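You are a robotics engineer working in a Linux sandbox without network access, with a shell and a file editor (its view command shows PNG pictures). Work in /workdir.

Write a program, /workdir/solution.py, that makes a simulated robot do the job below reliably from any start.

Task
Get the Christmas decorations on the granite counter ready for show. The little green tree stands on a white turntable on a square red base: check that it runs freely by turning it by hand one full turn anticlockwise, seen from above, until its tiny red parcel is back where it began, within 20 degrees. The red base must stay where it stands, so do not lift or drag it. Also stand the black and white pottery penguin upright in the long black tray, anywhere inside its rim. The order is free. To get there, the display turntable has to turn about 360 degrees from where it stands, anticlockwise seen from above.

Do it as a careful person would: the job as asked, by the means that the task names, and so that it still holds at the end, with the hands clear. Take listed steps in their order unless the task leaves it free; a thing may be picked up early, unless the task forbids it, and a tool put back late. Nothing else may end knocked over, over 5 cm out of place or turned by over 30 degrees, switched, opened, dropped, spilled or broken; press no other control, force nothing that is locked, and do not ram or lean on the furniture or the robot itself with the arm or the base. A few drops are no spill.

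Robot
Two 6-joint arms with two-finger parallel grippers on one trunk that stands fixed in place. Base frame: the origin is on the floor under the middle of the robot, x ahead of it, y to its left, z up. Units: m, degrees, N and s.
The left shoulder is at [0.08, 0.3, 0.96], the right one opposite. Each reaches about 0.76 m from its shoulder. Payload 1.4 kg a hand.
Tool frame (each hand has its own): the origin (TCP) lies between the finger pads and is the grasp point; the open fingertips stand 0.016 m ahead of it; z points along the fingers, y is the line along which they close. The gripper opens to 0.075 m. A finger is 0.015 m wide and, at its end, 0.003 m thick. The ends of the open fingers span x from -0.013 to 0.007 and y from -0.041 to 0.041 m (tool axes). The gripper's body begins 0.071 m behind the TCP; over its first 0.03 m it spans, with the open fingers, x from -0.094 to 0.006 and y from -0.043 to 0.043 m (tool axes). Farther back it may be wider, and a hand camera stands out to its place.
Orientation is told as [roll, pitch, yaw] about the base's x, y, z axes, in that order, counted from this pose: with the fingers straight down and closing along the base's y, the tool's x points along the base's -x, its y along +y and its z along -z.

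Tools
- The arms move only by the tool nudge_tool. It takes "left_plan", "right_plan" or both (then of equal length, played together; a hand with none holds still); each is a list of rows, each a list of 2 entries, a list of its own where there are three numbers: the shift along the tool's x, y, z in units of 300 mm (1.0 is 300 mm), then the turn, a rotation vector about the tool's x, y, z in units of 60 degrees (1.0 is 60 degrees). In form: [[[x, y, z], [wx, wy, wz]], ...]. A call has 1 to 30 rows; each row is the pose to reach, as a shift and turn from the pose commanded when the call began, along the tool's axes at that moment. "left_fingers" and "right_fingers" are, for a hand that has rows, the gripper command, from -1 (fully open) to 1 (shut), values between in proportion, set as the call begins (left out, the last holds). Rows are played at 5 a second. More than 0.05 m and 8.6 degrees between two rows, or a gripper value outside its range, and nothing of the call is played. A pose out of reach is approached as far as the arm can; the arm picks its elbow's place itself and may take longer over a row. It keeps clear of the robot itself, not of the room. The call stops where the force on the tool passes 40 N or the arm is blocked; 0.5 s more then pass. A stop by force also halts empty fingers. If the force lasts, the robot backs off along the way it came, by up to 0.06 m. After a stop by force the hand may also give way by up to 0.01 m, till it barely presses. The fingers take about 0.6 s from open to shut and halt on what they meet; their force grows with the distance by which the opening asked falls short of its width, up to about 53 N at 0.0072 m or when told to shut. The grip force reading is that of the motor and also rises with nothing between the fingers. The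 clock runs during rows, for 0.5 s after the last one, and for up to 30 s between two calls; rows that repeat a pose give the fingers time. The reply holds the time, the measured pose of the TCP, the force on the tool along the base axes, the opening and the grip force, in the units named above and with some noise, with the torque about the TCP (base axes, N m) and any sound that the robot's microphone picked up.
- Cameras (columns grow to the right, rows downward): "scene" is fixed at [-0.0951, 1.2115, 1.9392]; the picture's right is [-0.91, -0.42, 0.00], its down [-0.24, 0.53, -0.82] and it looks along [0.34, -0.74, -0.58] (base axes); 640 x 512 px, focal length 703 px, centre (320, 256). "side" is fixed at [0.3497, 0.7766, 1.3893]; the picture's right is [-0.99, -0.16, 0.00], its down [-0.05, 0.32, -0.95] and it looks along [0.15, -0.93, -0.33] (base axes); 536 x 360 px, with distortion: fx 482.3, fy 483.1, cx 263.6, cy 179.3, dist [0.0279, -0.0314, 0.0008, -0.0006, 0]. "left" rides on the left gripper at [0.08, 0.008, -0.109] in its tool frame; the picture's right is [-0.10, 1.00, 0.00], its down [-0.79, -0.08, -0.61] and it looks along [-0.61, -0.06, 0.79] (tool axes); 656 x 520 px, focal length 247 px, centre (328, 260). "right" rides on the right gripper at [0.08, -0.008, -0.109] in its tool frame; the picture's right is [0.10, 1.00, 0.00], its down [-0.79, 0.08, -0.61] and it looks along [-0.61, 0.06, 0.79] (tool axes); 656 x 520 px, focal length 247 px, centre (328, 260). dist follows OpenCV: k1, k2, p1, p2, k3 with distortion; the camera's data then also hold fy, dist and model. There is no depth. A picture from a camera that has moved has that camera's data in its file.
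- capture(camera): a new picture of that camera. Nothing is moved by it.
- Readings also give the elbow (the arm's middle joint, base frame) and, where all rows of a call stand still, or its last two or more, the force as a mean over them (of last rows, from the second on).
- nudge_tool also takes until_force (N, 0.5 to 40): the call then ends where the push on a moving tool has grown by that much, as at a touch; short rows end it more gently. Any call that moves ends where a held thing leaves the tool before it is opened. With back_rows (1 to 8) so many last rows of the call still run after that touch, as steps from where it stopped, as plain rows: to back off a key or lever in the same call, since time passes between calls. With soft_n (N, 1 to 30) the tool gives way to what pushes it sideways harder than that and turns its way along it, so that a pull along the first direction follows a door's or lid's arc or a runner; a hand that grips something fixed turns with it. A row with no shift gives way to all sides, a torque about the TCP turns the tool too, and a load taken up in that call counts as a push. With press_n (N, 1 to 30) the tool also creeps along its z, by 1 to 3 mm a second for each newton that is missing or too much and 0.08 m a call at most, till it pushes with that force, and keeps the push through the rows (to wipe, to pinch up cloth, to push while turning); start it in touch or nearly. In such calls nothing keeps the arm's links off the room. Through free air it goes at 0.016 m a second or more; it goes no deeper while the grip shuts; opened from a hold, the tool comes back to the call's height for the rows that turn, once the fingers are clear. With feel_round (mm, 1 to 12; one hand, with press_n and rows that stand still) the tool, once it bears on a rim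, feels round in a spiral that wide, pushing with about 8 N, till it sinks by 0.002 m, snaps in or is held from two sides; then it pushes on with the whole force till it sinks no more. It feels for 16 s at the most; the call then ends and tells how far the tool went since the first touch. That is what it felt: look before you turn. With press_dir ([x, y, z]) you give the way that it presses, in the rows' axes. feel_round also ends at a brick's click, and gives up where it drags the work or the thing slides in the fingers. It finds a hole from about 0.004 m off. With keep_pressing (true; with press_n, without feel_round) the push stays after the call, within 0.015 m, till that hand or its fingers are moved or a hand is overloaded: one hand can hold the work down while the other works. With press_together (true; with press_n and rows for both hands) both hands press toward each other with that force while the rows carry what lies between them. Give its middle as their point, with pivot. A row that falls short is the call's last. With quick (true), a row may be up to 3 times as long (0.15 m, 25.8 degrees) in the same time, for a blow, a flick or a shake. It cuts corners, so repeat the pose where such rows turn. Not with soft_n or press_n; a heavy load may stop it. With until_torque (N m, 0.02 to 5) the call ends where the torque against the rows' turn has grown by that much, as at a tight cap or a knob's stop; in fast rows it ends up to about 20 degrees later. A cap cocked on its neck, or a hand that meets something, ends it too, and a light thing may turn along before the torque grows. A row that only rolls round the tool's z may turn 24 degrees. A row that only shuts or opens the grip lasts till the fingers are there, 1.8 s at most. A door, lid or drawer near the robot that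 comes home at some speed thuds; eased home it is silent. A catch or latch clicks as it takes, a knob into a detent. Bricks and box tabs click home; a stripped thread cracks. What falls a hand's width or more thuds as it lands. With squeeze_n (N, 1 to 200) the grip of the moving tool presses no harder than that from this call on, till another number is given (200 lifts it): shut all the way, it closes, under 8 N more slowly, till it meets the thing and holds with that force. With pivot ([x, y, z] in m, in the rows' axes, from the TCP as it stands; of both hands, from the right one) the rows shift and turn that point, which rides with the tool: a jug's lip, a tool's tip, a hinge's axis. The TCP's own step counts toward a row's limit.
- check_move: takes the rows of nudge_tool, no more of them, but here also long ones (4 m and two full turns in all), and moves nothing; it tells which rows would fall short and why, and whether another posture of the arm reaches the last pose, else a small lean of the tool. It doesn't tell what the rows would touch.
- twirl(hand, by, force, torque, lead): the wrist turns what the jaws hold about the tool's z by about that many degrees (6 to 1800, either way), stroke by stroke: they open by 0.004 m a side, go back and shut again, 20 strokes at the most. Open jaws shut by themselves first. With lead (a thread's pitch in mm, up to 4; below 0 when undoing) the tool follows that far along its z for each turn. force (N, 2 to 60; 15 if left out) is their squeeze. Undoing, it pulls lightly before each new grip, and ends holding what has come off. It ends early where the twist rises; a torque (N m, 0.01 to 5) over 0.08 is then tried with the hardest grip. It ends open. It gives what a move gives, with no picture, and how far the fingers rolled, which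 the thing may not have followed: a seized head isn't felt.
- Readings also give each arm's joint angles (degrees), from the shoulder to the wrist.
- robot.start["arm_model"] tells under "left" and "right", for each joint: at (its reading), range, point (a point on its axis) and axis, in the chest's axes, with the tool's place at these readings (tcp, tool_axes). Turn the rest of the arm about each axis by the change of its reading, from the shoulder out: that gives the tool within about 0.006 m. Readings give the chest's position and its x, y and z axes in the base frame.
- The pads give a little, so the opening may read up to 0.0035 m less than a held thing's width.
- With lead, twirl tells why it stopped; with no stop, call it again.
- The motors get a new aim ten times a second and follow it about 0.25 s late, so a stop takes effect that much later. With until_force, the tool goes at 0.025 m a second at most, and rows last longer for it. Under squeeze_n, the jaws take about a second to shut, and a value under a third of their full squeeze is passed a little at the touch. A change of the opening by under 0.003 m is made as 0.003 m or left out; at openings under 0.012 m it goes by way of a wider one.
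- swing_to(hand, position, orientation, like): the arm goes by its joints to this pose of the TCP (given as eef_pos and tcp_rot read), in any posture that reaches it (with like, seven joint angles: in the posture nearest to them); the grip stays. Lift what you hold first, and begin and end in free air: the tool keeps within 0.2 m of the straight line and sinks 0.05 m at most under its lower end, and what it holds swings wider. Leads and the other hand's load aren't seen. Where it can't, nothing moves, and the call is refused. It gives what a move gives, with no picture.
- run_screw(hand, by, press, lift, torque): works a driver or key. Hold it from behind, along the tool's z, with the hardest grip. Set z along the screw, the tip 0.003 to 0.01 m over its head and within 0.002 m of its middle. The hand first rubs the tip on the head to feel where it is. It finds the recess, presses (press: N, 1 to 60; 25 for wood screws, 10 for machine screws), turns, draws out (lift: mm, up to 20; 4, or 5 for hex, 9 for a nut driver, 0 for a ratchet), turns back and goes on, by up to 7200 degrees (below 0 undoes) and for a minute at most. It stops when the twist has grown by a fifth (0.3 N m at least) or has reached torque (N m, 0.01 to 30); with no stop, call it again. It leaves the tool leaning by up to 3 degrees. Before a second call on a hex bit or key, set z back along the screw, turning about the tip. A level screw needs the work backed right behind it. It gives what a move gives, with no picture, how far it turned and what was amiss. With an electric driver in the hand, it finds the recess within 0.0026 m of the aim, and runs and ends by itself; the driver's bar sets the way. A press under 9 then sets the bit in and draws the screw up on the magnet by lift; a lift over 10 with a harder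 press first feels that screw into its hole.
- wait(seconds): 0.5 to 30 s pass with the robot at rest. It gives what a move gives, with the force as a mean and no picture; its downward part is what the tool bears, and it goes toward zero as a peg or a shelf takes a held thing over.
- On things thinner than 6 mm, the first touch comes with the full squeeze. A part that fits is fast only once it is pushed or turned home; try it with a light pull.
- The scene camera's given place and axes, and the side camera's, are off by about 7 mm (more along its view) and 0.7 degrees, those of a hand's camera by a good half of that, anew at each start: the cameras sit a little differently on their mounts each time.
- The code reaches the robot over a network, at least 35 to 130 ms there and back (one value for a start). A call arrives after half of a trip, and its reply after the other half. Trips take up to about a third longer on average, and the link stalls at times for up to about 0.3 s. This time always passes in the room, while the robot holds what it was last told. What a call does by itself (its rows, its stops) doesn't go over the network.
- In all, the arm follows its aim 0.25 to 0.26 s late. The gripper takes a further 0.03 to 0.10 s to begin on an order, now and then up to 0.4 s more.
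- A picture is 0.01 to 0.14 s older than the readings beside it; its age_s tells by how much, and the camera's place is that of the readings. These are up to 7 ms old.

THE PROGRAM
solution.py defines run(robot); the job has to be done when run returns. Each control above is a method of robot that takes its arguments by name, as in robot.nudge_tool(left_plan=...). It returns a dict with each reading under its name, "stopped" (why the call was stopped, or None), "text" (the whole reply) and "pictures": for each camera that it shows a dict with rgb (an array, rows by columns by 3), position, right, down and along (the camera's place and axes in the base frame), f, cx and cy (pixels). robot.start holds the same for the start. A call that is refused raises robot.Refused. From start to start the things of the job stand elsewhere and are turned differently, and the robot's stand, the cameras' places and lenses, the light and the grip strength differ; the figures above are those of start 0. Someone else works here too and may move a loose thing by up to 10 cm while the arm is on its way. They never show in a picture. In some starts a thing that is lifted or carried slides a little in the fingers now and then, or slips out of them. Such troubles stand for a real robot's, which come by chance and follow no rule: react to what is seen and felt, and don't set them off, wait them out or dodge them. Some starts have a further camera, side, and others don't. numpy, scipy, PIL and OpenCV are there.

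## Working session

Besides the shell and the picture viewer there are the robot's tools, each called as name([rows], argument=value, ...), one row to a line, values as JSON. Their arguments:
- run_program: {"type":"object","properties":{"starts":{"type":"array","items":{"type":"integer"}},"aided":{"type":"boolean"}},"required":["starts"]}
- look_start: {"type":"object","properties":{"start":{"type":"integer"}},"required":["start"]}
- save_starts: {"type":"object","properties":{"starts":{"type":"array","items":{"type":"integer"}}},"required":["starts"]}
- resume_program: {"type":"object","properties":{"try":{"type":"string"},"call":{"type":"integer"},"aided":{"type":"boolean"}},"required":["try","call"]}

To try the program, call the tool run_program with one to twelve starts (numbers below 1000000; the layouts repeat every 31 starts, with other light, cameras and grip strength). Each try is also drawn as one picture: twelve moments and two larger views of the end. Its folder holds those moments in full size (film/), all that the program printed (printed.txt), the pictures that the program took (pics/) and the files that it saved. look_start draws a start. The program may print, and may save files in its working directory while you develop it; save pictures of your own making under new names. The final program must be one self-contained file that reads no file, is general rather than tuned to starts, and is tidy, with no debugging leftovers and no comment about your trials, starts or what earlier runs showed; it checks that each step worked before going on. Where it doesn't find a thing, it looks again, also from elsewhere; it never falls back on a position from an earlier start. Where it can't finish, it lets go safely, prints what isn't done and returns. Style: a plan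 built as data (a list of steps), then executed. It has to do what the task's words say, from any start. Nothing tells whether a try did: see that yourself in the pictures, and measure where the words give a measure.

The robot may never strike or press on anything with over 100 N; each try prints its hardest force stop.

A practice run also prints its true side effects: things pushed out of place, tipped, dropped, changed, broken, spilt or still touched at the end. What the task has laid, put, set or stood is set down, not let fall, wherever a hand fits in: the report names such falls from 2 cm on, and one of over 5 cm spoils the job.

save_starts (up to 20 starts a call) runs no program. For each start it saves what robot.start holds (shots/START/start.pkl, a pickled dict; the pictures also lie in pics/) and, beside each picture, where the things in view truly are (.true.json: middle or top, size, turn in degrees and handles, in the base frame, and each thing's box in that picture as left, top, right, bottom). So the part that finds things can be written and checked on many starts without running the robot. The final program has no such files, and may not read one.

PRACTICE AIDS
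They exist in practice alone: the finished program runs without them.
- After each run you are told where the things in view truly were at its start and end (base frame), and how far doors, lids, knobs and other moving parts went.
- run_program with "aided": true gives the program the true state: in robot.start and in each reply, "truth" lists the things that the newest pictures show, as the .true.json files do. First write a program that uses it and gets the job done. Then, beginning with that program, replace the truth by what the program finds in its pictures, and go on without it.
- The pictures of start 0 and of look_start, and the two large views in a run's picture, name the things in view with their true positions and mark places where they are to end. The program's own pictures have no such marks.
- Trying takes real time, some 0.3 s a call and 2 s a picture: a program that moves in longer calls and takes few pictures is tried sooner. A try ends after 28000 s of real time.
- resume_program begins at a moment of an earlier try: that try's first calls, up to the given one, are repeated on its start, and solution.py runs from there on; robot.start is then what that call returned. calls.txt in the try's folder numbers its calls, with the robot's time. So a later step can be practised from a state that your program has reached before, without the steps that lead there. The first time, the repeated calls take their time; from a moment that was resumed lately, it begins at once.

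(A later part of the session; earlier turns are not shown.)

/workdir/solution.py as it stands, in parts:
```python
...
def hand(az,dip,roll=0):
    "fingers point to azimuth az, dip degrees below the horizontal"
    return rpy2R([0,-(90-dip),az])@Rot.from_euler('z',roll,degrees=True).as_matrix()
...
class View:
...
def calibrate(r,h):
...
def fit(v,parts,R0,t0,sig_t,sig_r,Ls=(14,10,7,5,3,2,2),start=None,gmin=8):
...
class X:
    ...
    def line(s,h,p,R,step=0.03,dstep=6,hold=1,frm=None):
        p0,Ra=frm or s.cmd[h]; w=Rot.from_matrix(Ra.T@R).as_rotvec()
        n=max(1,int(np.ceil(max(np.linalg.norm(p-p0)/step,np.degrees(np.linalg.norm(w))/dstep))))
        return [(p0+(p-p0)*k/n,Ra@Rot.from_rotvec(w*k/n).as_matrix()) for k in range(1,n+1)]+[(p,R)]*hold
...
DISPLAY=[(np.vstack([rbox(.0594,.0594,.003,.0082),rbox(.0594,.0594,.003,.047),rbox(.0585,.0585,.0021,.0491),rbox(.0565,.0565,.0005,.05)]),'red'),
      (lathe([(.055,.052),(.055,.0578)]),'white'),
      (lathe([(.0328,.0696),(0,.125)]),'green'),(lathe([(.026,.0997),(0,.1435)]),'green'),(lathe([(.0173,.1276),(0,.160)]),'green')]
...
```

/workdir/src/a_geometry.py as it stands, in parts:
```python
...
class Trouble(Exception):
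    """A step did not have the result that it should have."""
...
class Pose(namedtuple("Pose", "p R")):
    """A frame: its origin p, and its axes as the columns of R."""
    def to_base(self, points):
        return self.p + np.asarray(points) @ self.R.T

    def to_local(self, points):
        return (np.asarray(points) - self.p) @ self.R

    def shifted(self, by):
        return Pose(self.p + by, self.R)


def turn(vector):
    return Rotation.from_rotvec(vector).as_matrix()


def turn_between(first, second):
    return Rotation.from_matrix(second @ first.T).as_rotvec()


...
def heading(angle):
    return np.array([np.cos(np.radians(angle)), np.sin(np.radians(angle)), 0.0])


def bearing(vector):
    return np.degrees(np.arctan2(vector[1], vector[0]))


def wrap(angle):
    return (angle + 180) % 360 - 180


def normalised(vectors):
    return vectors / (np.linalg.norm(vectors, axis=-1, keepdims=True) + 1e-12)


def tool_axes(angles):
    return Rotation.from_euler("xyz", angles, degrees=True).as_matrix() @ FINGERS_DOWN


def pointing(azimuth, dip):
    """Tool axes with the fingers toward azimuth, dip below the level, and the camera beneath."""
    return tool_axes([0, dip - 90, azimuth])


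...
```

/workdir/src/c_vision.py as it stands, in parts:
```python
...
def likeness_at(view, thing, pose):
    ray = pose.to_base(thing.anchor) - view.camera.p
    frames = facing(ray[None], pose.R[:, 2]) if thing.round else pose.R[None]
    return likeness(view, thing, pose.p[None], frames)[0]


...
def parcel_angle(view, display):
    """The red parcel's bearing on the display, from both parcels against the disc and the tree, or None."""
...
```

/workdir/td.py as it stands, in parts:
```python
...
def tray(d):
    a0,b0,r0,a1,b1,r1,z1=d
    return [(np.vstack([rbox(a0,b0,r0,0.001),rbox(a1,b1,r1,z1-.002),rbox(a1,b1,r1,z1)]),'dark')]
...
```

```bash
cd /workdir && cat > src/d_arm.py <<'E'
# ---------------------------------------------------------------- the arms

FULL_OPENING = 0.075
JOINTS = [0, 1, 3, 4, 5, 6]     # the readings that belong to the six joints
STRAIGHTEST_ELBOW = 17


class Arm:
    """One arm with its gripper and camera. `aim` is the pose last commanded, `tool` the one read."""

    def __init__(self, cell, side):
        self.cell, self.side = cell, side
        model = cell.readings["arm_model"][side]
        chest = np.array(cell.readings["chest position"])
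        self.rest_joints = np.array(model["at"])[JOINTS]
        self.limits = np.array(model["range"])[JOINTS].T
        self.pivots = np.array(model["point"])[JOINTS] + chest
        self.axes = normalised(np.array(model["axis"])[JOINTS])
        self.rest_tool = Pose(np.array(model["tcp"]) + chest, Rotation.from_matrix(np.array(model["tool_axes"]).T).as_matrix())
        self.aim = self.home = self.tool
        self.mount = calibrate(cell.readings["pictures"][side], self.tool, self.opening)

    @property
    def tool(self):
        return Pose(np.array(self.cell.readings[self.side + "_eef_pos"]), tool_axes(self.cell.readings[self.side + "_tcp_rot"]))

    @property
    def opening(self):
        return self.cell.readings[self.side + "_width"]

    @property
    def lag(self):
        """How far from its aim the soft arm has come to rest."""
        return self.tool.p - self.aim.p

    def azimuth_to(self, point):
        return bearing(point - self.pivots[0])

    def solve(self, pose, joints=(0, 40, 80, 0, 90, 0)):
        """Joint angles that reach the pose, or None."""
        joints = np.array(joints, float)
        for _ in range(40):
            link, pivots, axes = Pose(np.zeros(3), np.eye(3)), [], []
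            for pivot, axis, R in zip(self.pivots, self.axes, turn(self.axes * np.radians(joints - self.rest_joints)[:, None])):
                pivots.append(link.to_base(pivot))
                axes.append(link.R @ axis)
                link = Pose(link.to_base(pivot - R @ pivot), link.R @ R)
            tip = link.to_base(self.rest_tool.p)
            error = np.r_[pose.p - tip, 0.2 * turn_between(link.R @ self.rest_tool.R, pose.R)]
            if np.linalg.norm(error) < 4e-4:
                return joints if joints[2] > STRAIGHTEST_ELBOW else None
            slope = np.hstack([np.cross(axes, tip - np.array(pivots)), 0.2 * np.array(axes)]).T
            step = np.degrees(np.linalg.solve(slope.T @ slope + 1e-4 * np.eye(6), slope.T @ error))
            joints = np.clip(joints + step * min(1, 20 / np.abs(step).max()), *self.limits)
        return None

    def reaches(self, *poses):
        return all(self.solve(pose) is not None for pose in poses)

    def move(self, *waypoints, opening=None, pace=0.03, **options):
        """Go through the waypoints in straight lines, by at most `pace` a row."""
        path = [self.aim]
        for goal in waypoints:
            start = path[-1]
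            shift, spin = goal.p - start.p, turn_between(start.R, goal.R)
            count = int(np.ceil(max(np.linalg.norm(shift) / pace, np.degrees(np.linalg.norm(spin)) / 6, 1)))
            path += [Pose(start.p + shift * k / count, turn(spin * k / count) @ start.R) for k in range(1, count + 1)]
        if not self.reaches(*path[1:]):
            raise Trouble(f"the {self.side} arm can't reach where it has to go")
        if opening is not None:
            options[self.side + "_fingers"] = float(1 - 2 * opening / FULL_OPENING)
        path = path[1:] + path[-1:]
        for first in range(0, len(path), 30):
            self.play(path[first:first + 30], options)

    def play(self, poses, options):
        rows = [[(self.aim.to_local(pose.p) / 0.3).tolist(),
                 (np.degrees(self.aim.R.T @ turn_between(self.aim.R, pose.R)) / 60).tolist()] for pose in poses]
        try:
            self.cell.readings = self.cell.robot.nudge_tool(**{self.side + "_plan": rows}, **options)
        except self.cell.robot.Refused as refusal:
            raise Trouble(f"a move was refused: {refusal}")
        self.aim = poses[-1]
        if self.cell.readings["stopped"] or np.linalg.norm(self.lag) > 0.045:
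            self.aim = self.tool
            raise Trouble(f"the {self.side} arm stopped short: {self.cell.readings['stopped'] or 'it is held back'}")

    def set_fingers(self, opening, **options):
        self.move(*[self.aim] * 3, opening=opening, **options)

    def look(self):
        tool, finger = self.tool, FINGER + [0, self.opening / 2, 0]
        picture = self.cell.robot.capture(camera=self.side)["pictures"][self.side]
        return View(picture, Pose(tool.to_base(self.mount.p), tool.R @ self.mount.R),
                    [tool.to_base(solid) for solid in (finger, finger * [1, -1, 1], GRIPPER_BODY)])


class Cell:
    """The robot, its newest readings, and the places from which its hands look over the counter."""

    def __init__(self, robot):
        self.robot, self.readings = robot, robot.start
        self.left, self.right = Arm(self, "left"), Arm(self, "right")
        self.raised = set()

    def parking(self, arm):
        return Pose(np.array([0.31, 0.27 if arm is self.left else -0.21, 1.0]), pointing(0, 80))

    def lookouts(self, arm):
        places = {"left": [(0.38, 0.24, 1.15, -5), (0.40, 0.12, 1.17, -20), (0.40, 0.30, 1.12, 10)],
                  "right": [(0.38, -0.17, 1.15, 12), (0.40, -0.05, 1.17, 25), (0.41, -0.18, 1.12, 0)]}
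        return [Pose(np.array(place[:3]), pointing(place[3], 45)) for place in places[arm.side]]

    def bring(self, arm, pose):
        """Take one hand to a pose high before the counter, with the other out of its way."""
        for other in self.raised - {arm}:
            self.park(other)
        if arm not in self.raised:
            arm.move(self.parking(arm), opening=0)
            self.raised.add(arm)
        arm.move(pose, opening=0)

    def park(self, arm):
        arm.move(self.lookouts(arm)[0], self.parking(arm))
        self.raised.discard(arm)

    def seek(self, things, arms):
        """Look from one place after another till one picture shows all the things."""
        for arm in arms:
            for lookout in self.lookouts(arm):
                self.bring(arm, lookout)
                view = arm.look()
                poses = [find(view, thing) for thing in things]
                if None not in poses:
                    return view, poses
        raise Trouble("can't find the " + " and the ".join(thing.name for thing in things))


E
cat > src/e_turn.py <<'E'
# ---------------------------------------------------------------- turning the turntable

FINGERTIP = np.array([0.0065, 0, 0.0145])   # lowest corner of the shut fingers, tool frame


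class Turntable:
    """Strokes the white disc round with a fingertip, which presses the base down and never lifts it."""

    RADIUS = 0.0475         # of the fingertip's track, between the tree and the disc's edge
    HALF_ARC = 48           # the track's extent to either side of the point nearest the hand
    TOLERANCE = 6
    CREEP = 0.45            # the pressed hand gives way forward by this share of the depth

    def __init__(self, cell):
        self.cell = cell
        self.arm = self.display = self.azimuth = self.dip = None
        self.first_angle = self.first_place = None
        self.turned = 0.0
        self.depth = 0.017  # how far below the disc the soft arm is aimed, which sets the push

    def pose(self, angle, radius, height, back=0.0):
        """The tool's pose with the fingertip over the disc, at an angle from the point nearest the hand."""
        forward = self.azimuth - bearing(self.display.R[:, 0])
        R = self.display.R @ pointing(forward, self.dip)
        tip = radius * heading(forward + 180 + angle) - back * heading(forward) + (DISC_TOP + height) * UP
        return Pose(self.display.to_base(tip) - R @ FINGERTIP, R)

    def viewpoint(self):
        return self.pose(0, 0.09, 0.075)

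    def look(self):
        view = self.arm.look()
        display = find(view, DISPLAY, self.display)
        if display is None:
            raise Trouble("lost sight of the tree display")
        self.adopt(display)
        return view

    def adopt(self, display):
        """Keep the frame of the square base turned the same way from one sighting to the next."""
        before = 0 if self.display is None else bearing(self.display.R[:, 0])
        self.display = Pose(display.p, display.R @ yaw(90 * round((before - bearing(display.R[:, 0])) / 90)))

    def find_display(self):
        _, (display,) = self.cell.seek([DISPLAY], [self.cell.left, self.cell.right])
        self.adopt(display)
        arms = [self.cell.left, self.cell.right][::1 if display.p[1] > 0 else -1]
        for self.dip in (45, 38, 32):
            for self.arm in arms:
                self.azimuth = self.arm.azimuth_to(display.p)
                if self.arm.reaches(*[self.pose(a, self.RADIUS, -0.03, -0.015) for a in (-self.HALF_ARC, self.HALF_ARC)]):
                    self.cell.bring(self.arm, self.pose(0, 0.14, 0.12))
                    self.look()
                    return
        raise Trouble("the turntable is out of reach")

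    def measure(self, expected=0.0):
        """Update how far the disc has turned; `expected` is the change since the last measure."""
        for pose in (self.viewpoint(), self.pose(-30, 0.1, 0.09), self.pose(30, 0.1, 0.09)):
            self.arm.move(pose)
            angle = parcel_angle(self.look(), self.display)
            if angle is not None:
                break
        else:
            raise Trouble("can't make out the parcels")
        if self.first_angle is None:
            self.first_angle, self.first_place = angle, self.display.p
        self.turned += expected + wrap(angle - self.first_angle - self.turned - expected)

    def choose_arc(self, wanted):
        """Where a stroke begins and ends: as long as wanted and allowed, and touching down clear of the parcels."""
        way = np.sign(wanted)
        nearest = self.azimuth + 180 - bearing(self.display.R[:, 0])
        parcels = np.array([self.first_angle + self.turned + bearing(corners.mean(0)) - nearest for corners in PARCELS.values()])
        arcs = [(start, way * min(abs(wanted), self.HALF_ARC - way * start))
                for start in np.arange(-self.HALF_ARC, self.HALF_ARC + 1, 3) if np.abs(wrap(parcels - start)).min() > 30]
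        start, length = max(arcs, key=lambda arc: abs(arc[1]) - 0.1 * abs(arc[0] + arc[1] / 2))
        return start, start + length

    def stroke(self, start, end):
        arm = self.arm
        arm.move(self.pose(start, self.RADIUS + 0.008, 0.028))
        self.look()
        back = self.CREEP * self.depth
        arm.move(self.pose(start, self.RADIUS, 0.008), self.pose(start, self.RADIUS, -self.depth, back), pace=0.008)
        legs = np.linspace(start, end, int(np.ceil(abs(end - start) / 25)) + 1)
        for here, there in zip(legs, legs[1:]):
            tip = self.display.to_local(arm.tool.to_base(FINGERTIP))
            radius = np.hypot(*tip[:2])
            if abs(tip[2] - DISC_TOP) > 0.005:
                break
            back += 0.6 * (self.RADIUS - radius)
            arm.move(*[self.pose(a, self.RADIUS, -self.depth, back) for a in np.linspace(here, there, 5)[1:]])
        arm.move(self.pose(there, self.RADIUS + 0.006, 0.028), pace=0.012)

    def turn_round(self):
        self.measure()
        for _ in range(16):
            remaining = 360 - self.turned
            if abs(remaining) < self.TOLERANCE:
                return
            start, end = self.choose_arc(remaining)
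            before = self.turned
            self.stroke(start, end)
            self.measure(0.6 * (end - start))
            if (self.turned - before) / (end - start) < 0.5:
                self.depth = min(self.depth + 0.004, 0.029)
        raise Trouble(f"the turntable has turned by {self.turned:.0f} degrees")

    def check(self):
        self.measure()
        if abs(360 - self.turned) > 2 * self.TOLERANCE:
            raise Trouble(f"the turntable has turned by {self.turned:.0f} degrees")
        shift = np.linalg.norm((self.display.p - self.first_place)[:2])
        print(f"The turntable has turned by {self.turned:.0f} degrees; its base is {1000 * shift:.0f} mm from where it stood.")

    def withdraw(self):
        if self.arm in self.cell.raised:
            self.arm.move(self.arm.aim.shifted(0.04 * UP - 0.03 * heading(self.azimuth)))
            self.cell.park(self.arm)


E
cat > src/f_penguin.py <<'E'
# ---------------------------------------------------------------- moving the penguin

GRIP_POINT = np.array([-0.001, 0, 0.003])   # where the middle of the head belongs, tool frame
HAND_BALLS = np.array([[-0.02, 0.04, -0.045, 0.03], [-0.02, -0.04, -0.045, 0.03], [-0.045, 0, -0.09, 0.06],
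                       [-0.045, 0, -0.16, 0.05], [-0.045, 0, -0.23, 0.05], [0.08, 0, -0.109, 0.02]])  # middle, radius


def standing_on(view, penguin, plane, height):
    """The penguin fitted anew as standing at a height in the plane's frame, which fixes its range."""
    eye, head = plane.to_local(view.camera.p), plane.to_local(penguin.to_base(HEAD))
    foot = eye + (head - eye) * (height + HEAD[2] - eye[2]) / (head[2] - eye[2]) - HEAD
    guess = Pose(plane.to_base(foot), plane.R @ yaw(bearing(plane.R.T @ penguin.R[:, 0])))
    return fit(view, PENGUIN, guess, (4, 3, 2, 2), shift=(0.02, 0.02, 0.001), lean=1).pose


class Penguin:
    """Takes the penguin by its head, carries it low over the rim and sets it down in the tray."""

    OPENING = 0.052         # little more than the head, as the penguin may stand close to a post
    SQUEEZE = 25
    CARRY_HEIGHT = 0.036

    def __init__(self, cell):
        self.cell = cell
        self.arm = self.azimuth = None
        self.penguin = self.tray = self.display = None
        self.in_hand = self.counter = self.goal = None

    def grasp(self, arm, azimuth):
        """The steepest grasp from that azimuth that leaves the arm a little reach to spare, or None."""
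        head = self.penguin.to_base(HEAD)
        for dip in range(30, 3, -2):
            R = pointing(azimuth, dip)
            pose = Pose(head - R @ GRIP_POINT, R)
            if arm.reaches(pose.shifted(np.interp(dip, [10, 20], [0.002, 0.01]) * heading(arm.azimuth_to(head)))):
                return pose
        return None

    def clearance(self, pose):
        """The least gap between the hand and the tree display on the way in to this pose."""
        if self.display is None:
            return 1.0
        middles = self.display.to_local(np.vstack([pose.to_base(HAND_BALLS[:, :3] - [0, 0, back]) for back in (0, 0.05, 0.1)]))
        radii = np.tile(HAND_BALLS[:, 3], 3)
        girth = np.interp(middles[:, 2] - radii, [0.05, 0.07, 0.16, 0.2], [0.085, 0.035, 0, -0.1])
        return (np.hypot(*middles[:, :2].T) - radii - girth).min()

    def choose_grasp(self):
        options = []
        for arm in (self.cell.right, self.cell.left):
            for azimuth in arm.azimuth_to(self.penguin.p) + np.array([0, -10, 10, -20, 20, -35, 35]):
                pose = self.grasp(arm, azimuth)
                if pose is not None and self.clearance(pose) > 0.015:
                    dip = np.degrees(np.arcsin(-pose.R[2, 2]))
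                    options.append((min(dip, 20) + 0.3 * dip - 0.25 * abs(azimuth) + 2 * (arm in self.cell.raised), arm, azimuth))
        if not options:
            raise Trouble("the penguin is out of reach")
        _, self.arm, self.azimuth = max(options, key=lambda option: option[0])

    def survey(self):
        view, (penguin, self.tray) = self.cell.seek([PENGUIN, TRAY], [self.cell.right, self.cell.left])
        self.penguin, self.display = standing_on(view, penguin, self.tray, 0), find(view, DISPLAY)
        self.choose_grasp()
        middle = (self.tray.p + self.place()) / 2
        azimuth = 0.6 * self.arm.azimuth_to(middle)
        self.cell.bring(self.arm, Pose(middle - 0.16 * heading(azimuth) + 0.22 * UP, pointing(azimuth, 45)))
        view = self.arm.look()
        penguin, self.tray = find(view, PENGUIN), find(view, TRAY)
        if penguin is None or self.tray is None:
            raise Trouble("lost sight of the penguin or the tray")
        self.penguin = standing_on(view, penguin, self.tray, 0)

    def place(self):
        """The point on the tray's middle line nearest the penguin, well clear of the ends."""
        return self.tray.to_base([np.clip(self.tray.to_local(self.penguin.p)[0], -0.11, 0.11), 0, TRAY_FLOOR])

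    def reach(self):
        arm, lag = self.arm, np.zeros(3)
        way = self.place() - self.penguin.p
        for back, above in ((0.10, 0.02), (0.065, 0), (0.04, 0), (0, 0), (0, 0), (0, 0)):
            pose = self.grasp(arm, self.azimuth)
            if pose is None:
                raise Trouble("the penguin is out of reach")
            arm.move(pose.shifted(above * UP - back * pose.R[:, 2] - lag), opening=self.OPENING, pace=0.03 if above else 0.01)
            lag = arm.lag
            penguin = find(arm.look(), PENGUIN, self.penguin)
            if penguin is None or np.linalg.norm(penguin.to_base(HEAD) - self.penguin.to_base(HEAD)) > 0.03:
                raise Trouble("the penguin is no longer where it stood")
            self.penguin = penguin
            if np.all(np.abs(arm.tool.to_local(penguin.to_base(HEAD)) - GRIP_POINT) < [0.004, 0.004, 0.005]):
                self.goal = penguin.p + way
                return
        raise Trouble("can't get the fingers round the penguin's head")

    def look_at_load(self):
        tool = self.arm.tool
        if self.arm.opening < 0.025:
            raise Trouble("the penguin is not in the fingers")
        penguin = find(self.arm.look(), PENGUIN, Pose(tool.to_base(self.in_hand.p), tool.R @ self.in_hand.R))
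        if penguin is None:
            raise Trouble("can't see the penguin in the fingers")
        self.penguin, self.in_hand = penguin, Pose(tool.to_local(penguin.p), tool.R.T @ penguin.R)

    def grip(self):
        tool = self.arm.tool
        self.in_hand = Pose(tool.to_local(self.penguin.p), tool.R.T @ self.penguin.R)
        self.arm.set_fingers(0, squeeze_n=self.SQUEEZE)
        self.look_at_load()
        self.counter = self.penguin.p[2]

    def lift(self):
        for _ in range(3):
            self.arm.move(self.arm.aim.shifted((self.counter + self.CARRY_HEIGHT - self.penguin.p[2]) * UP), pace=0.012)
            self.look_at_load()
            if self.penguin.p[2] - self.counter > self.CARRY_HEIGHT - 0.005:
                return
        raise Trouble("the penguin doesn't come up")

    def carry(self):
        for _ in range(3):
            self.arm.move(self.arm.aim.shifted((self.goal - self.penguin.p) * [1, 1, 0]), pace=0.015)
            self.look_at_load()
            if np.linalg.norm((self.goal - self.penguin.p)[:2]) < 0.006:
                return
        raise Trouble("can't bring the penguin over the tray")

    def set_down(self):
        arm = self.arm
        arm.move(arm.aim.shifted((self.counter + TRAY_FLOOR - self.penguin.p[2]) * UP), pace=0.008)
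        pressed = 0.0
        for _ in range(10):
            height = arm.tool.p[2]
            arm.move(arm.aim.shifted(-0.005 * UP))
            pressed = pressed + 0.005 if height - arm.tool.p[2] < 0.0015 else 0.0
            if pressed > 0.008:
                arm.move(arm.aim.shifted(pressed * UP))
                self.look_at_load()
                return
        raise Trouble("the penguin doesn't come to rest on the tray")

    def let_go(self):
        if self.arm in self.cell.raised:
            arm = self.arm
            arm.set_fingers(FULL_OPENING)
            arm.move(arm.aim.shifted(0.01 * UP - 0.07 * arm.aim.R[:, 2]), pace=0.015)

    def check(self):
        view, (penguin, tray) = self.cell.seek([PENGUIN, TRAY], [self.arm])
        place = tray.to_local(standing_on(view, penguin, tray, TRAY_FLOOR).p)
        if np.any(np.abs(place[:2]) > TRAY_INSIDE - 0.02):
            raise Trouble("the penguin is not inside the rim")
        print(f"The penguin stands in the tray, {1000 * abs(place[1]):.0f} mm from its middle line.")

    def withdraw(self):
        self.let_go()
        for arm in list(self.cell.raised):
            self.cell.park(arm)


E
cat > src/g_plan.py <<'E'
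# ---------------------------------------------------------------- the plan

Job = namedtuple("Job", "goal steps back_off tries")


def make_plan(cell):
    turntable, penguin = Turntable(cell), Penguin(cell)
    return [
        Job("turn the turntable one full turn anticlockwise",
            steps=[turntable.find_display, turntable.turn_round, turntable.check],
            back_off=turntable.withdraw, tries=3),
        Job("stand the penguin in the tray",
            steps=[penguin.survey, penguin.reach, penguin.grip, penguin.lift, penguin.carry,
                   penguin.set_down, penguin.let_go, penguin.check],
            back_off=penguin.withdraw, tries=4),
    ]


def attempt(steps):
    for step in steps:
        try:
            step()
        except Trouble as trouble:
            print(f"{step.__name__.replace('_', ' ').capitalize()}: {trouble}.")
            return False
    return True


def run(robot):
    for job in make_plan(Cell(robot)):
        for _ in range(job.tries):
            done = attempt(job.steps)
            attempt([job.back_off])
            if done:
                break
        else:
            print(f"Not done: {job.goal}.")
E
cat > dev.py <<'E'


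# ---- development logging (not part of the final program)
import pickle, builtins, traceback
np.set_printoptions(precision=4,suppress=True,linewidth=200)
_f=open('out.txt','w'); _LOG=[]; _TRUTH={}
def dbg(*a): builtins.print(*a,file=_f,flush=True)
def print(*a): dbg('>>>',*a); builtins.print(*a)
def _step():
    return '/'.join(f.name for f in traceback.extract_stack() if f.name in dir(Turntable)+dir(Penguin)+dir(Cell) and not f.name.startswith('_'))
class _Proxy:
    def __init__(s,r): s._r=r; s.start=r.start; s.Refused=r.Refused; s.n=0
    def __getattr__(s,k):
        def call(**kw):
            r=getattr(s._r,k)(**kw); s.n+=1; s.last=r
            for t in r.get('truth') or []: _TRUTH[t['name']]=t
            return r
        return call
_play=Arm.play
def _logplay(self,poses,options):
    try: _play(self,poses,options)
    finally:
        r=self.cell.readings; h=self.side; T=self.tool; A=poses[-1]
        dbg(f"#{self.cell.robot.n} t={r['t']} {_step()} {h[0]} at {T.p} dip {np.degrees(np.arcsin(-T.R[2,2])):.0f} az {bearing(T.R[:,2]):.0f} lag {((T.p-A.p)*1000).round(1)} {np.degrees(turn_between(A.R,T.R)).round(1)} F {r[h+'_wrist_force']} w {r[h+'_width']} g {r[h+'_grasp_force']} el {r[h+'_joint angles'][3]}",r['stopped'] or '',*[l for l in r['text'].split('\n') if 'sound' in l or 'heard' in l])
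Arm.play=_logplay
_look=Arm.look
def _loglook(self):
    v=_look(self); v.arm=self
    _LOG.append((_step(),self.side,dict(self.cell.readings,**self.cell.robot.last),self.cell.robot.n)); return v
Arm.look=_loglook
_find=find
def find(view,thing,expected=None,*a,**k):
    p=_find(view,thing,expected,*a,**k); T=_TRUTH.get({'tree display':'turning tree display','penguin':'pottery penguin','tray':'long black tray'}[thing.name],{})
    s=f"    find {thing.name}: "
    if p is None: s+='NONE'
    else:
        s+=f"{p.p} tilt {np.degrees(np.arccos(p.R[2,2])):.0f} q {fit(view,thing,p,(2,)).quality:.2f} l {likeness_at(view,thing,p):.2f}"
        if thing is PENGUIN: s+=f" head in tool {((view.arm.tool.to_local(p.to_base(HEAD)))*1000).round(1)}"
    dbg(s,'| true',T.get('centre'),T.get('yaw'),T.get('tilt')); return p
_measure=Turntable.measure
def _logmeasure(self,*a):
    _measure(self,*a); dbg(f"    TURNED {self.turned:.1f} true",_TRUTH.get('display turntable',{}).get('now'),'depth',self.depth)
Turntable.measure=_logmeasure
_move=Arm.move
_run=run
def run(robot):
    pickle.dump(robot.start,open('start.pkl','wb'))
    try: _run(_Proxy(robot))
    finally: pickle.dump(_LOG,open('log.pkl','wb'))
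_init=Turntable.__init__
def _loginit(self,cell): _init(self,cell); cell.tt=self
Turntable.__init__=_loginit
def _logmove(self,*a,**k):
    _move(self,*a,**k)
    if _step().endswith('stroke'):
        tt=self.cell.tt; tip=tt.display.to_local(self.tool.to_base(FINGERTIP)); dbg(f"      tip r {np.hypot(*tip[:2])*1000:.1f} a {wrap(bearing(tip)+bearing(tt.display.R[:,0])-tt.azimuth-180):.0f} h {(tip[2]-DISC_TOP)*1000:.1f}")
Arm.move=_logmove
E
cat > mk.sh <<'E'
cd /workdir; cat src/[a-g]_*.py > final.py; cat final.py dev.py $1 > solution.py; python -m py_compile solution.py
E
sh mk.sh
```

```text
(no output)
```

run_program(starts=[1,11,26,16], aided=true)

```text
start 1: the program ran to its end; ended at 841 s after 579 calls; force stops 0; side effects: none; picture: runs/006_start1/film.png
truly, at the start (base frame, m): display turntable middle [0.55, 0.269, 1.014], turned to 0.0 degrees (shut 0.0, open 360.0); pottery penguin middle [0.648, -0.027, 0.994], turned -120.0 degrees; black tray top [0.55, -0.045, 0.938], turned -90.0 degrees; left stocking holder middle [0.245, -0.49, 0.893], turned -90.0 degrees; turning tree display middle [0.55, 0.27, 0.959], turned -90.0 degrees; long black tray middle [0.55, -0.045, 0.945], turned -90.0 degrees; tall cookie tin middle [0.6, 0.515, 1.048], turned -90.0 degrees; left christmas stocking middle [0.212, -0.488, 0.558], its own corners [[0.249, -0.392, 0.457], [0.196, -0.53, 0.342], [0.167, -0.602, 0.735], [0.212, -0.488, 0.821]], 20% lying open; near cupboard left door middle [0.493, 0.448, 0.509], turned to 0.0 degrees (shut 0.0, open 88.0)
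truly, at the end (base frame, m): display turntable middle [0.55, 0.269, 1.014], turned to -27.4 degrees (shut 0.0, open 360.0); pottery penguin middle [0.646, -0.027, 0.994], turned -119.0 degrees; black tray top [0.55, -0.045, 0.938], turned -90.0 degrees; turning tree display middle [0.55, 0.27, 0.959], turned -90.0 degrees; left stocking holder middle [0.245, -0.49, 0.893], turned -90.0 degrees; long black tray middle [0.55, -0.045, 0.945], turned -90.0 degrees; tall cookie tin middle [0.6, 0.515, 1.048], turned -90.0 degrees; cookie tin lid middle [0.6, 0.515, 1.155], turned -90.0 degrees
truly, parts that move: display turntable turns from 0 (shut) to 360 (open) degrees: 0 at the start, -30 to 0 on the way, -27.4 at the end; near cupboard left door turns from 0 (shut) to 88 (open) degrees: 0 at the start, 0 to 0 on the way, 0 at the end; turning display switch slides from 0 (shut) to 10 (open) mm: 0 at the start, 0 to 0 on the way, 0 at the end
Turn round: the turntable has turned by -13 degrees.
Turn round: the turntable has turned by -24 degrees.
Turn round: the turntable has turned by -24 degrees.
Not done: turn the turntable one full turn anticlockwise.
Lift: the right arm can't reach where it has to go.
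Lift: the right arm can't reach where it has to go.
Lift: the right arm can't reach where it has to go.
Lift: the right arm can't reach where it has to go.
Not done: stand the penguin in the tray.

start 11: the program ran to its end; ended at 744 s after 544 calls; force stops 0; side effects: none; picture: runs/006_start11/film.png
truly, at the start (base frame, m): display turntable middle [0.55, 0.069, 1.014], turned to 0.0 degrees (shut 0.0, open 360.0); pottery penguin middle [0.673, -0.154, 0.994], turned -163.0 degrees; black tray top [0.55, -0.245, 0.938], turned -90.0 degrees; long black tray middle [0.55, -0.245, 0.945], turned -90.0 degrees; turning display switch middle [0.545, 0.133, 0.958], slid to 0.0 (shut 0.0, open 0.01); tall cookie tin middle [0.6, 0.315, 1.048], turned -90.0 degrees; turning tree display middle [0.55, 0.07, 0.959], turned -90.0 degrees; left stocking holder middle [0.245, -0.69, 0.893], turned -90.0 degrees; cookie tin lid middle [0.6, 0.315, 1.155], turned -90.0 degrees; stocking loop middle [0.21, -0.691, 0.844], turned -91.0 degrees; near cupboard right door middle [0.493, -0.27, 0.509], turned to 0.0 degrees (shut 0.0, open 88.0); near cupboard left door middle [0.493, 0.248, 0.509], turned to 0.0 degrees (shut 0.0, open 88.0)
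truly, at the end (base frame, m): display turntable middle [0.55, 0.069, 1.014], turned to -45.6 degrees (shut 0.0, open 360.0); pottery penguin middle [0.552, -0.159, 0.998], turned -158.0 degrees; black tray top [0.55, -0.245, 0.938], turned -90.0 degrees; long black tray middle [0.55, -0.245, 0.945], turned -90.0 degrees; turning display switch middle [0.545, 0.133, 0.958], slid to 0.0 (shut 0.0, open 0.01); tall cookie tin middle [0.6, 0.315, 1.048], turned -90.0 degrees; turning tree display middle [0.55, 0.07, 0.959], turned -90.0 degrees; cookie tin lid middle [0.6, 0.315, 1.155], turned -90.0 degrees
truly, parts that move: display turntable turns from 0 (shut) to 360 (open) degrees: 0 at the start, -52.4 to 0 on the way, -45.6 at the end; turning display switch slides from 0 (shut) to 10 (open) mm: 0 at the start, 0 to 0 on the way, 0 at the end; near cupboard right door turns from 0 (shut) to 88 (open) degrees: 0 at the start, 0 to 0 on the way, 0 at the end; near cupboard left door turns from 0 (shut) to 88 (open) degrees: 0 at the start, 0 to 0 on the way, 0 at the end
Turn round: the turntable has turned by -28 degrees.
Turn round: the turntable has turned by -42 degrees.
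Turn round: the turntable has turned by -41 degrees.
Not done: turn the turntable one full turn anticlockwise.
The penguin stands in the tray, 0 mm from its middle line.

start 26: the program ran to its end; ended at 730 s after 523 calls; force stops 0; side effects: none; picture: runs/006_start26/film.png
truly, at the start (base frame, m): display turntable middle [0.6, 0.331, 1.014], turned to 0.0 degrees (shut 0.0, open 360.0); pottery penguin middle [0.738, -0.011, 0.994], turned -157.0 degrees; black tray top [0.59, 0.008, 0.938], turned -89.0 degrees; turning tree display middle [0.6, 0.332, 0.959], turned -90.0 degrees; turning display switch middle [0.595, 0.395, 0.958], slid to 0.0 (shut 0.0, open 0.01); left stocking holder middle [0.295, -0.49, 0.893], turned -90.0 degrees; stocking loop middle [0.26, -0.491, 0.844], turned -91.0 degrees; long black tray middle [0.59, 0.008, 0.945], turned -89.0 degrees; tall cookie tin middle [0.65, 0.577, 1.048], turned -90.0 degrees; left christmas stocking middle [0.262, -0.488, 0.558], its own corners [[0.299, -0.392, 0.457], [0.246, -0.53, 0.342], [0.217, -0.602, 0.735], [0.262, -0.488, 0.821]], 20% lying open; near cupboard left door middle [0.543, 0.448, 0.509], turned to 0.0 degrees (shut 0.0, open 88.0); near cupboard right door middle [0.543, -0.07, 0.509], turned to 0.0 degrees (shut 0.0, open 88.0)
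truly, at the end (base frame, m): display turntable middle [0.6, 0.331, 1.014], turned to -24.1 degrees (shut 0.0, open 360.0); pottery penguin middle [0.738, -0.011, 0.994], turned -157.0 degrees; black tray top [0.59, 0.008, 0.938], turned -89.0 degrees; left stocking holder middle [0.295, -0.49, 0.893], turned -90.0 degrees; turning tree display middle [0.6, 0.332, 0.959], turned -90.0 degrees; turning display switch middle [0.595, 0.395, 0.958], slid to 0.0 (shut 0.0, open 0.01); stocking loop middle [0.26, -0.491, 0.844], turned -91.0 degrees; long black tray middle [0.59, 0.008, 0.945], turned -89.0 degrees
truly, parts that move: display turntable turns from 0 (shut) to 360 (open) degrees: 0 at the start, -28.4 to 0 on the way, -24.1 at the end; turning display switch slides from 0 (shut) to 10 (open) mm: 0 at the start, 0 to 0 on the way, 0 at the end; near cupboard left door turns from 0 (shut) to 88 (open) degrees: 0 at the start, 0 to 0 on the way, 0 at the end; near cupboard right door turns from 0 (shut) to 88 (open) degrees: 0 at the start, 0 to 0 on the way, 0 at the end
Turn round: the turntable has turned by -21 degrees.
Turn round: the turntable has turned by -20 degrees.
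Turn round: the turntable has turned by -22 degrees.
Not done: turn the turntable one full turn anticlockwise.
Survey: the penguin is out of reach.
Survey: the penguin is out of reach.
Survey: the penguin is out of reach.
Survey: the penguin is out of reach.
Not done: stand the penguin in the tray.

start 16: the program ran to its end; ended at 814 s after 581 calls; force stops 0; side effects: none; picture: runs/006_start16/film.png
truly, at the start (base frame, m): display turntable middle [0.55, 0.271, 1.014], turned to 0.0 degrees (shut 0.0, open 360.0); pottery penguin middle [0.668, 0.09, 0.994], turned -9.0 degrees; black tray top [0.55, -0.043, 0.938], turned -90.0 degrees; left stocking holder middle [0.245, -0.54, 0.893], turned -90.0 degrees; turning tree display middle [0.55, 0.272, 0.959], turned -90.0 degrees; stocking loop middle [0.21, -0.541, 0.844], turned -91.0 degrees; long black tray middle [0.55, -0.043, 0.945], turned -90.0 degrees; tall cookie tin middle [0.6, 0.517, 1.048], turned -90.0 degrees; left christmas stocking middle [0.212, -0.538, 0.558], its own corners [[0.249, -0.442, 0.457], [0.196, -0.58, 0.342], [0.167, -0.652, 0.735], [0.212, -0.538, 0.821]], 20% lying open; near cupboard left door middle [0.493, 0.398, 0.509], turned to 0.0 degrees (shut 0.0, open 88.0)
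truly, at the end (base frame, m): display turntable middle [0.55, 0.271, 1.014], turned to -25.9 degrees (shut 0.0, open 360.0); pottery penguin middle [0.694, 0.005, 0.994], turned 17.0 degrees; black tray top [0.55, -0.043, 0.938], turned -90.0 degrees; turning tree display middle [0.55, 0.272, 0.959], turned -90.0 degrees; long black tray middle [0.55, -0.043, 0.945], turned -90.0 degrees; left stocking holder middle [0.245, -0.54, 0.893], turned -90.0 degrees; stocking loop middle [0.21, -0.541, 0.844], turned -91.0 degrees; tall cookie tin middle [0.6, 0.517, 1.048], turned -90.0 degrees; cookie tin lid middle [0.6, 0.517, 1.155], turned -90.0 degrees
truly, parts that move: display turntable turns from 0 (shut) to 360 (open) degrees: 0 at the start, -28.1 to 0 on the way, -25.9 at the end; near cupboard left door turns from 0 (shut) to 88 (open) degrees: 0 at the start, 0 to 0 on the way, 0 at the end; turning display switch slides from 0 (shut) to 10 (open) mm: 0 at the start, 0 to 0 on the way, 0 at the end
Turn round: the turntable has turned by -14 degrees.
Turn round: the turntable has turned by -24 degrees.
Turn round: the turntable has turned by -23 degrees.
Not done: turn the turntable one full turn anticlockwise.
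Reach: the penguin is no longer where it stood.
Lift: the left arm can't reach where it has to go.
Lift: the left arm can't reach where it has to go.
Reach: can't get the fingers round the penguin's head.
Not done: stand the penguin in the tray.
```

```bash
cd /workdir && head -48 runs/006_start1/out.txt | cut -c1-220; echo; grep -n -A70 'survey' runs/006_start11/out.txt | cut -c1-230 | head -75
```

```text
#1 t=1.8 find_display/seek/bring l at [0.3096 0.2708 0.9971] dip 81 az -0 lag [-0.4  0.8 -2.9] [ 0.   0.9 -0.3] F [-0.5, 1.5, -2.1] w 0.0 g 40.6 el 103.0 
#2 t=3.8 find_display/seek/bring l at [0.3776 0.2405 1.1445] dip 46 az -5 lag [-2.4  0.5 -5.5] [-0.   1.3  0.2] F [2.5, -0.6, 2.0] w 0.0 g 40.8 el 83.3 
    find tree display: [0.5487 0.2749 0.9292] tilt 0 q 0.97 l 1.00 | true [0.55, 0.27, 0.959] -90.0 0
#4 t=5.6 find_display/bring l at [0.401  0.2821 1.1244] dip 45 az -3 lag [-2.6 -0.4  2.3] [-0.2 -0.2  0.3] F [-0.4, -0.3, 1.5] w 0.0 g 40.4 el 89.2 
    find tree display: [0.5489 0.2738 0.929 ] tilt 0 q 0.99 l 0.90 | true [0.55, 0.27, 0.959] -90.0 0
#6 t=7.2 turn_round/measure l at [0.4522 0.279  1.0825] dip 45 az -3 lag [-2.3  0.1  5.1] [-0.1 -0.7  0.2] F [0.2, -1.6, 1.8] w 0.0 g 40.9 el 92.9 
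    find tree display: [0.5497 0.2725 0.9301] tilt 0 q 0.98 l 0.70 | true [0.55, 0.27, 0.959] -90.0 0
    TURNED 0.0 true 0.0 depth 0.017
#8 t=9.0 turn_round/stroke l at [0.5037 0.3164 1.0282] dip 46 az -3 lag [-5.9 -0.  -2.5] [0.1 0.7 0.3] F [-3.3, -1.7, -2.7] w 0.0 g 40.5 el 93.3 
      tip r 59.6 a -43 h 25.4
    find tree display: [0.551  0.2717 0.931 ] tilt 1 q 0.98 l 0.44 | true [0.55, 0.27, 0.959] -90.0 0
#10 t=11.4 turn_round/stroke l at [0.5195 0.3098 1.0032] dip 42 az -3 lag [11.2  0.3 16.3] [ 0.1 -3.6 -0.1] F [3.7, 0.4, 4.1] w 0.0 g 40.9 el 100.6 
      tip r 45.4 a -53 h -0.2
#11 t=13.1 turn_round/stroke l at [0.5071 0.2945 1.0032] dip 42 az -3 lag [12.5  0.3 16.1] [-0.1 -3.7 -0.3] F [7.4, 1.1, 4.0] w 0.0 g 40.7 el 103.9 
      tip r 44.0 a -27 h -0.4
#12 t=14.7 turn_round/stroke l at [0.5007 0.2743 1.0034] dip 42 az -3 lag [13.3 -0.9 16.2] [-0.2 -3.7 -0.2] F [2.5, 0.4, 4.1] w 0.0 g 40.9 el 105.3 
      tip r 44.4 a 0 h -0.3
#13 t=16.4 turn_round/stroke l at [0.4979 0.2554 1.0033] dip 42 az -4 lag [ 9.2 -0.4 16. ] [-0.4 -3.7 -0.2] F [-4.1, 0.8, 0.4] w 0.0 g 40.4 el 105.6 
      tip r 50.2 a 23 h -0.5
#14 t=18.0 turn_round/stroke l at [0.5096 0.2392 1.0037] dip 42 az -4 lag [ 8.5  0.  16.4] [-0.6 -3.8 -0.2] F [-3.4, 1.2, 0.8] w 0.0 g 41.0 el 102.5 
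      tip r 48.6 a 46 h -0.1
#15 t=19.6 turn_round/stroke l at [0.5069 0.2359 1.0332] dip 45 az -4 lag [-1.6  1.4  1. ] [-0.1 -0.3 -0.2] F [-3.8, 0.5, -2.7] w 0.0 g 41.0 el 91.4 
      tip r 53.7 a 46 h 29.0
#16 t=21.1 turn_round/measure l at [0.4599 0.2764 1.0754] dip 46 az -3 lag [ 3.1 -0.9 -4.1] [0.  0.3 0.4] F [1.4, -1.0, -0.8] w 0.0 g 40.7 el 91.7 
    find tree display: [0.5496 0.2723 0.9304] tilt 0 q 0.97 l 0.66 | true [0.55, 0.27, 0.959] -90.0 0
    TURNED -1.2 true -0.8 depth 0.017
#18 t=22.9 turn_round/stroke l at [0.5083 0.3161 1.0326] dip 46 az -3 lag [-1.3  0.1  1.5] [-0.   0.2  0.4] F [-2.1, -1.1, 0.2] w 0.0 g 41.0 el 91.7 
      tip r 56.4 a -47 h 29.5
    find tree display: [0.5509 0.2716 0.9307] tilt 1 q 0.98 l 0.46 | true [0.55, 0.27, 0.959] -90.0 0
#20 t=25.3 turn_round/stroke l at [0.5218 0.3107 1.0029] dip 41 az -3 lag [15.4  1.2 20.2] [ 0.2 -4.9 -0.1] F [3.7, 0.1, 5.0] w 0.0 g 40.9 el 101.8 
      tip r 44.9 a -56 h -0.1
#21 t=26.9 turn_round/stroke l at [0.5074 0.2943 1.0031] dip 41 az -3 lag [14.9  0.1 20.1] [-0.2 -4.7 -0.3] F [3.4, 0.2, 3.3] w 0.0 g 40.7 el 105.1 
      tip r 43.5 a -28 h -0.2
#22 t=28.6 turn_round/stroke l at [0.4997 0.2751 1.003 ] dip 41 az -4 lag [14.7 -0.1 19.9] [-0.4 -4.7 -0.3] F [2.9, 0.8, 3.5] w 0.0 g 41.0 el 106.8 
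      tip r 45.2 a -1 h -0.4
#23 t=30.2 turn_round/stroke l at [0.4976 0.2552 1.0032] dip 41 az -4 lag [10.9 -0.6 20. ] [-0.6 -4.7 -0.2] F [-1.7, 1.1, 2.0] w 0.0 g 40.8 el 106.9 
      tip r 50.3 a 23 h -0.3
#24 t=31.8 turn_round/stroke l at [0.5099 0.2388 1.0032] dip 41 az -4 lag [10.8 -0.3 20.1] [-0.7 -4.6 -0.1] F [-3.2, 0.9, 0.6] w 0.0 g 40.7 el 103.4 
      tip r 48.5 a 47 h -0.3
#25 t=33.7 turn_round/stroke l at [0.5073 0.235  1.0347] dip 45 az -4 lag [-1.3  0.6  2.7] [-0.1 -0.5 -0.2] F [-4.0, 0.6, -2.1] w 0.0 g 40.7 el 91.0 
      tip r 54.0 a 47 h 30.7
#26 t=35.1 turn_round/measure l at [0.4594 0.277  1.0782] dip 45 az -3 lag [ 2.4 -0.1 -1.2] [-0.  -0.1  0.4] F [0.9, -0.8, 0.7] w 0.0 g 41.0 el 91.4 
    find tree display: [0.5493 0.2726 0.9305] tilt 0 q 0.97 l 0.66 | true [0.55, 0.27, 0.959] -90.0 0
    TURNED -0.8 true -1.1 depth 0.021
#28 t=36.9 turn_round/stroke l at [0.5081 0.3162 1.0342] dip 45 az -3 lag [-1.2 -0.3  3. ] [-0.  -0.   0.4] F [-1.2, -2.0, 0.7] w 0.0 g 40.6 el 91.8 
      tip r 56.1 a -47 h 31.0
    find tree display: [0.5507 0.2715 0.9306] tilt 1 q 0.98 l 0.46 | true [0.55, 0.27, 0.959] -90.0 0
#30 t=39.6 turn_round/stroke l at [0.521  0.3103 1.0026] dip 40 az -3 lag [16.5  0.8 24. ] [ 0.3 -5.4 -0.1] F [6.4, 1.2, 5.9] w 0.0 g 40.4 el 102.7 

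899:#508 t=697.6 survey/seek/bring r at [ 0.3097 -0.2098  0.9968] dip 81 az -0 lag [-0.3  0.2 -3.2] [ 0.   0.8 -0.1] F [-0.3, -0.2, -2.4] w 0.0 g 39.0 el 100.2 
900:#509 t=699.8 survey/seek/bring r at [ 0.3791 -0.1704  1.1469] dip 46 az 12 lag [-0.9 -0.4 -3.1] [-0.2  0.8 -0.2] F [-2.1, -2.0, -3.8] w 0.0 g 39.3 el 79.1 
901-    find penguin: [ 0.6793 -0.152   0.9281] tilt 1 q 0.88 l 0.83 head in tool [-132.8  -41.9  292.7] | true [0.673, -0.154, 0.994] -163.0 0
902-    find tray: [ 0.5564 -0.2459  0.933 ] tilt 2 q 0.85 l 0.73 | true [0.55, -0.245, 0.945] -90.0 0
903-    find tree display: [0.5468 0.069  0.9247] tilt 1 q 0.97 l 0.67 | true [0.55, 0.07, 0.959] -90.0 0
904:#511 t=704.9 survey/bring r at [ 0.3968 -0.2198  1.1519] dip 45 az 6 lag [ 0.3 -0.3 -1.7] [-0.2  0.1 -0.3] F [-1.9, 0.4, -3.3] w 0.0 g 39.7 el 78.2 
905-    find penguin: [ 0.6793 -0.1549  0.9246] tilt 2 q 0.91 l 0.85 head in tool [-117.8   35.   294.9] | true [0.673, -0.154, 0.994] -163.0 0
906-    find tray: [ 0.5546 -0.2479  0.931 ] tilt 2 q 0.85 l 0.80 | true [0.55, -0.245, 0.945] -90.0 0
907-#513 t=709.3 reach r at [ 0.5868 -0.1609  1.0975] dip 31 az 4 lag [-2.9 -3.1 -0.5] [0.  0.7 0.2] F [-4.7, -1.8, -3.7] w 0.0519 g 0.1 el 69.9 
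908-    find penguin: [ 0.6711 -0.1573  0.9317] tilt 3 q 0.64 l 0.59 head in tool [ 10.1   0.5 109. ] | true [0.673, -0.154, 0.994] -163.0 0
909-#515 t=711.3 reach r at [ 0.6157 -0.1552  1.0665] dip 30 az 3 lag [-3.1 -0.  -0.4] [-0.   0.4 -0. ] F [-6.6, -0.7, -1.7] w 0.0519 g 0.0 el 68.5 
910-    find penguin: [ 0.6721 -0.1602  0.9319] tilt 3 q 0.62 l 0.54 head in tool [-2.1 -5.7 69.1] | true [0.673, -0.154, 0.994] -163.0 0
911-#517 t=712.8 reach r at [ 0.6376 -0.1604  1.0549] dip 30 az 3 lag [-4.4 -0.9  0.6] [-0.1  0.3 -0.1] F [-5.6, -1.8, -1.8] w 0.0519 g 0.0 el 64.0 
912-    find penguin: [ 0.675  -0.1601  0.9324] tilt 2 q 0.65 l 0.65 head in tool [-1.7  1.1 44.4] | true [0.673, -0.154, 0.994] -163.0 0
913-#519 t=714.8 reach r at [ 0.6761 -0.1545  1.0386] dip 29 az 3 lag [-1.8  1.8  4.6] [ 0.3 -0.7 -0.1] F [-7.5, -2.6, -1.1] w 0.0519 g 0.0 el 51.8 
914-    find penguin: [ 0.6747 -0.1597  0.9334] tilt 2 q 0.45 l 0.46 head in tool [ 4.  -1.6  0.5] | true [0.673, -0.152, 0.994] -166.0 0
915-#521 t=716.0 reach r at [ 0.6776 -0.154   1.0372] dip 28 az 4 lag [4.2 4.2 6.3] [ 0.6 -1.6  0. ] F [8.8, 3.3, 3.4] w 0.0519 g 0.0 el 53.8 
916-    find penguin: [ 0.6739 -0.1597  0.9334] tilt 2 q 0.48 l 0.44 head in tool [ 3.1 -1.6 -1.1] | true [0.673, -0.152, 0.994] -166.0 0
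917-#523 t=717.1 reach r at [ 0.6737 -0.1549  1.0377] dip 28 az 4 lag [5.7 5.2 8.4] [ 0.8 -2.1  0.1] F [7.2, 3.7, 2.8] w 0.0519 g 0.2 el 57.3 
918-    find penguin: [ 0.6734 -0.1598  0.9341] tilt 2 q 0.52 l 0.55 head in tool [ 2.8 -1.7 -0.8] | true [0.671, -0.153, 0.995] -165.0 2
919-#525 t=719.5 grip r at [ 0.6747 -0.1535  1.0397] dip 27 az 4 lag [ 6.7  6.6 10.4] [ 1.4 -2.5  0.2] F [2.7, 0.9, 0.8] w 0.0415 g 20.9 el 57.4 
920-    find penguin: [ 0.6729 -0.1601  0.9344] tilt 4 q 0.54 l 0.43 head in tool [ 4.8  0.1 -0.8] | true [0.672, -0.15, 0.996] -159.0 2
921-#527 t=721.2 lift r at [ 0.6613 -0.1599  1.0491] dip 33 az 3 lag [ -6.7   0.2 -16.2] [-0.6  3.1  0.3] F [-6.4, -0.9, -6.1] w 0.0415 g 20.9 el 46.9 
922-    find penguin: [ 0.6507 -0.17    0.9444] tilt 8 q 0.55 l 0.40 head in tool [4.3 0.6 0.8] | true [0.654, -0.159, 1.004] -159.0 6
923-#529 t=722.8 lift r at [ 0.6614 -0.16    1.077 ] dip 33 az 3 lag [ -6.6   0.1 -14.3] [-0.6  2.9  0.3] F [0.8, 0.0, -1.2] w 0.0415 g 20.5 el 32.2 
924-    find penguin: [ 0.6519 -0.1701  0.9723] tilt 8 q 0.56 l 0.39 head in tool [4.3 1.  0.7] | true [0.654, -0.159, 1.032] -159.0 5
925-#531 t=725.1 carry r at [ 0.5615 -0.1536  1.069 ] dip 34 az 3 lag [ -3.8  -1.5 -22.3] [-1.4  4.1  0.3] F [4.2, 1.5, -0.2] w 0.0415 g 21.2 el 78.4 
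926-    find penguin: [ 0.5476 -0.1665  0.9646] tilt 10 q 0.56 l 0.49 head in tool [5.  1.3 0.4] | true [0.554, -0.155, 1.025] -159.0 7
927-#533 t=726.9 set_down r at [ 0.5614 -0.1538  1.0456] dip 34 az 3 lag [ -3.9  -1.7 -19.5] [-1.3  3.6  0.2] F [8.9, 3.6, 2.8] w 0.0415 g 20.8 el 85.2 
928-#534 t=727.9 set_down r at [ 0.5625 -0.1531  1.045 ] dip 33 az 3 lag [ -2.8  -1.  -15.1] [-0.9  2.8  0.4] F [5.4, 1.7, 0.6] w 0.0415 g 21.0 el 86.2 
929-#535 t=728.9 set_down r at [ 0.5639 -0.1525  1.0446] dip 32 az 3 lag [ -1.4  -0.4 -10.5] [-0.7  2.   0.3] F [5.8, 1.6, 0.6] w 0.0415 g 20.7 el 87.2 
930-#536 t=729.9 set_down r at [ 0.5612 -0.1536  1.045 ] dip 33 az 3 lag [ -4.1  -1.5 -20.1] [-1.   3.   0.3] F [-2.5, -1.4, -5.7] w 0.0415 g 20.5 el 86.3 
931-    find penguin: [ 0.5489 -0.1654  0.9403] tilt 9 q 0.56 l 0.49 head in tool [4.9 0.9 0.5] | true [0.555, -0.155, 1.001] -159.0 6
932-#538 t=731.6 let_go r at [ 0.5641 -0.1531  1.0513] dip 32 az 3 lag [ -1.2  -1.  -13.8] [-0.8  1.8  0. ] F [0.8, -0.1, -1.7] w 0.0751 g 0.1 el 85.8 
933-#539 t=733.6 let_go r at [ 0.5086 -0.1557  1.109 ] dip 30 az 3 lag [ 3.8  0.  -1.1] [-0.1 -0.4 -0. ] F [3.2, 0.2, 1.5] w 0.0751 g 0.1 el 88.9 
934-#540 t=735.8 check/seek/bring r at [ 0.3812 -0.1715  1.1474] dip 45 az 12 lag [ 1.2 -1.5 -2.6] [-0.1  0.3 -0.4] F [3.2, 1.8, 4.4] w 0.0351 g 0.0 el 79.3 
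935-    find penguin: [ 0.5613 -0.1573  0.9306] tilt 1 q 0.67 l 0.86 head in tool [-46.5 -23.6 208.1] | true [0.552, -0.159, 0.998] -158.0 0
936-    find tray: [ 0.556  -0.2463  0.9329] tilt 2 q 0.82 l 0.67 | true [0.55, -0.245, 0.945] -90.0 0
937->>> The penguin stands in the tray, 0 mm from its middle line.
938-#542 t=739.6 withdraw/let_go r at [ 0.3809 -0.171   1.1475] dip 45 az 12 lag [ 0.9 -1.  -2.5] [-0.1  0.3 -0.1] F [1.3, 0.0, -0.4] w 0.0748 g 0.0 el 79.3 
939-#543 t=741.6 withdraw/let_go r at [ 0.3318 -0.1805  1.2096] dip 45 az 12 lag [ 0.2 -0.2  0.1] [ 0.1 -0.4  0.2] F [-0.7, -1.6, -2.3] w 0.0748 g 0.1 el 61.4 
940-#544 t=744.4 withdraw/park r at [ 0.3138 -0.2094  1.0039] dip 79 az 0 lag [3.8 0.6 3.9] [ 0.  -1.   0.1] F [-1.3, -0.2, 0.8] w 0.0748 g 0.1 el 99.2 
```

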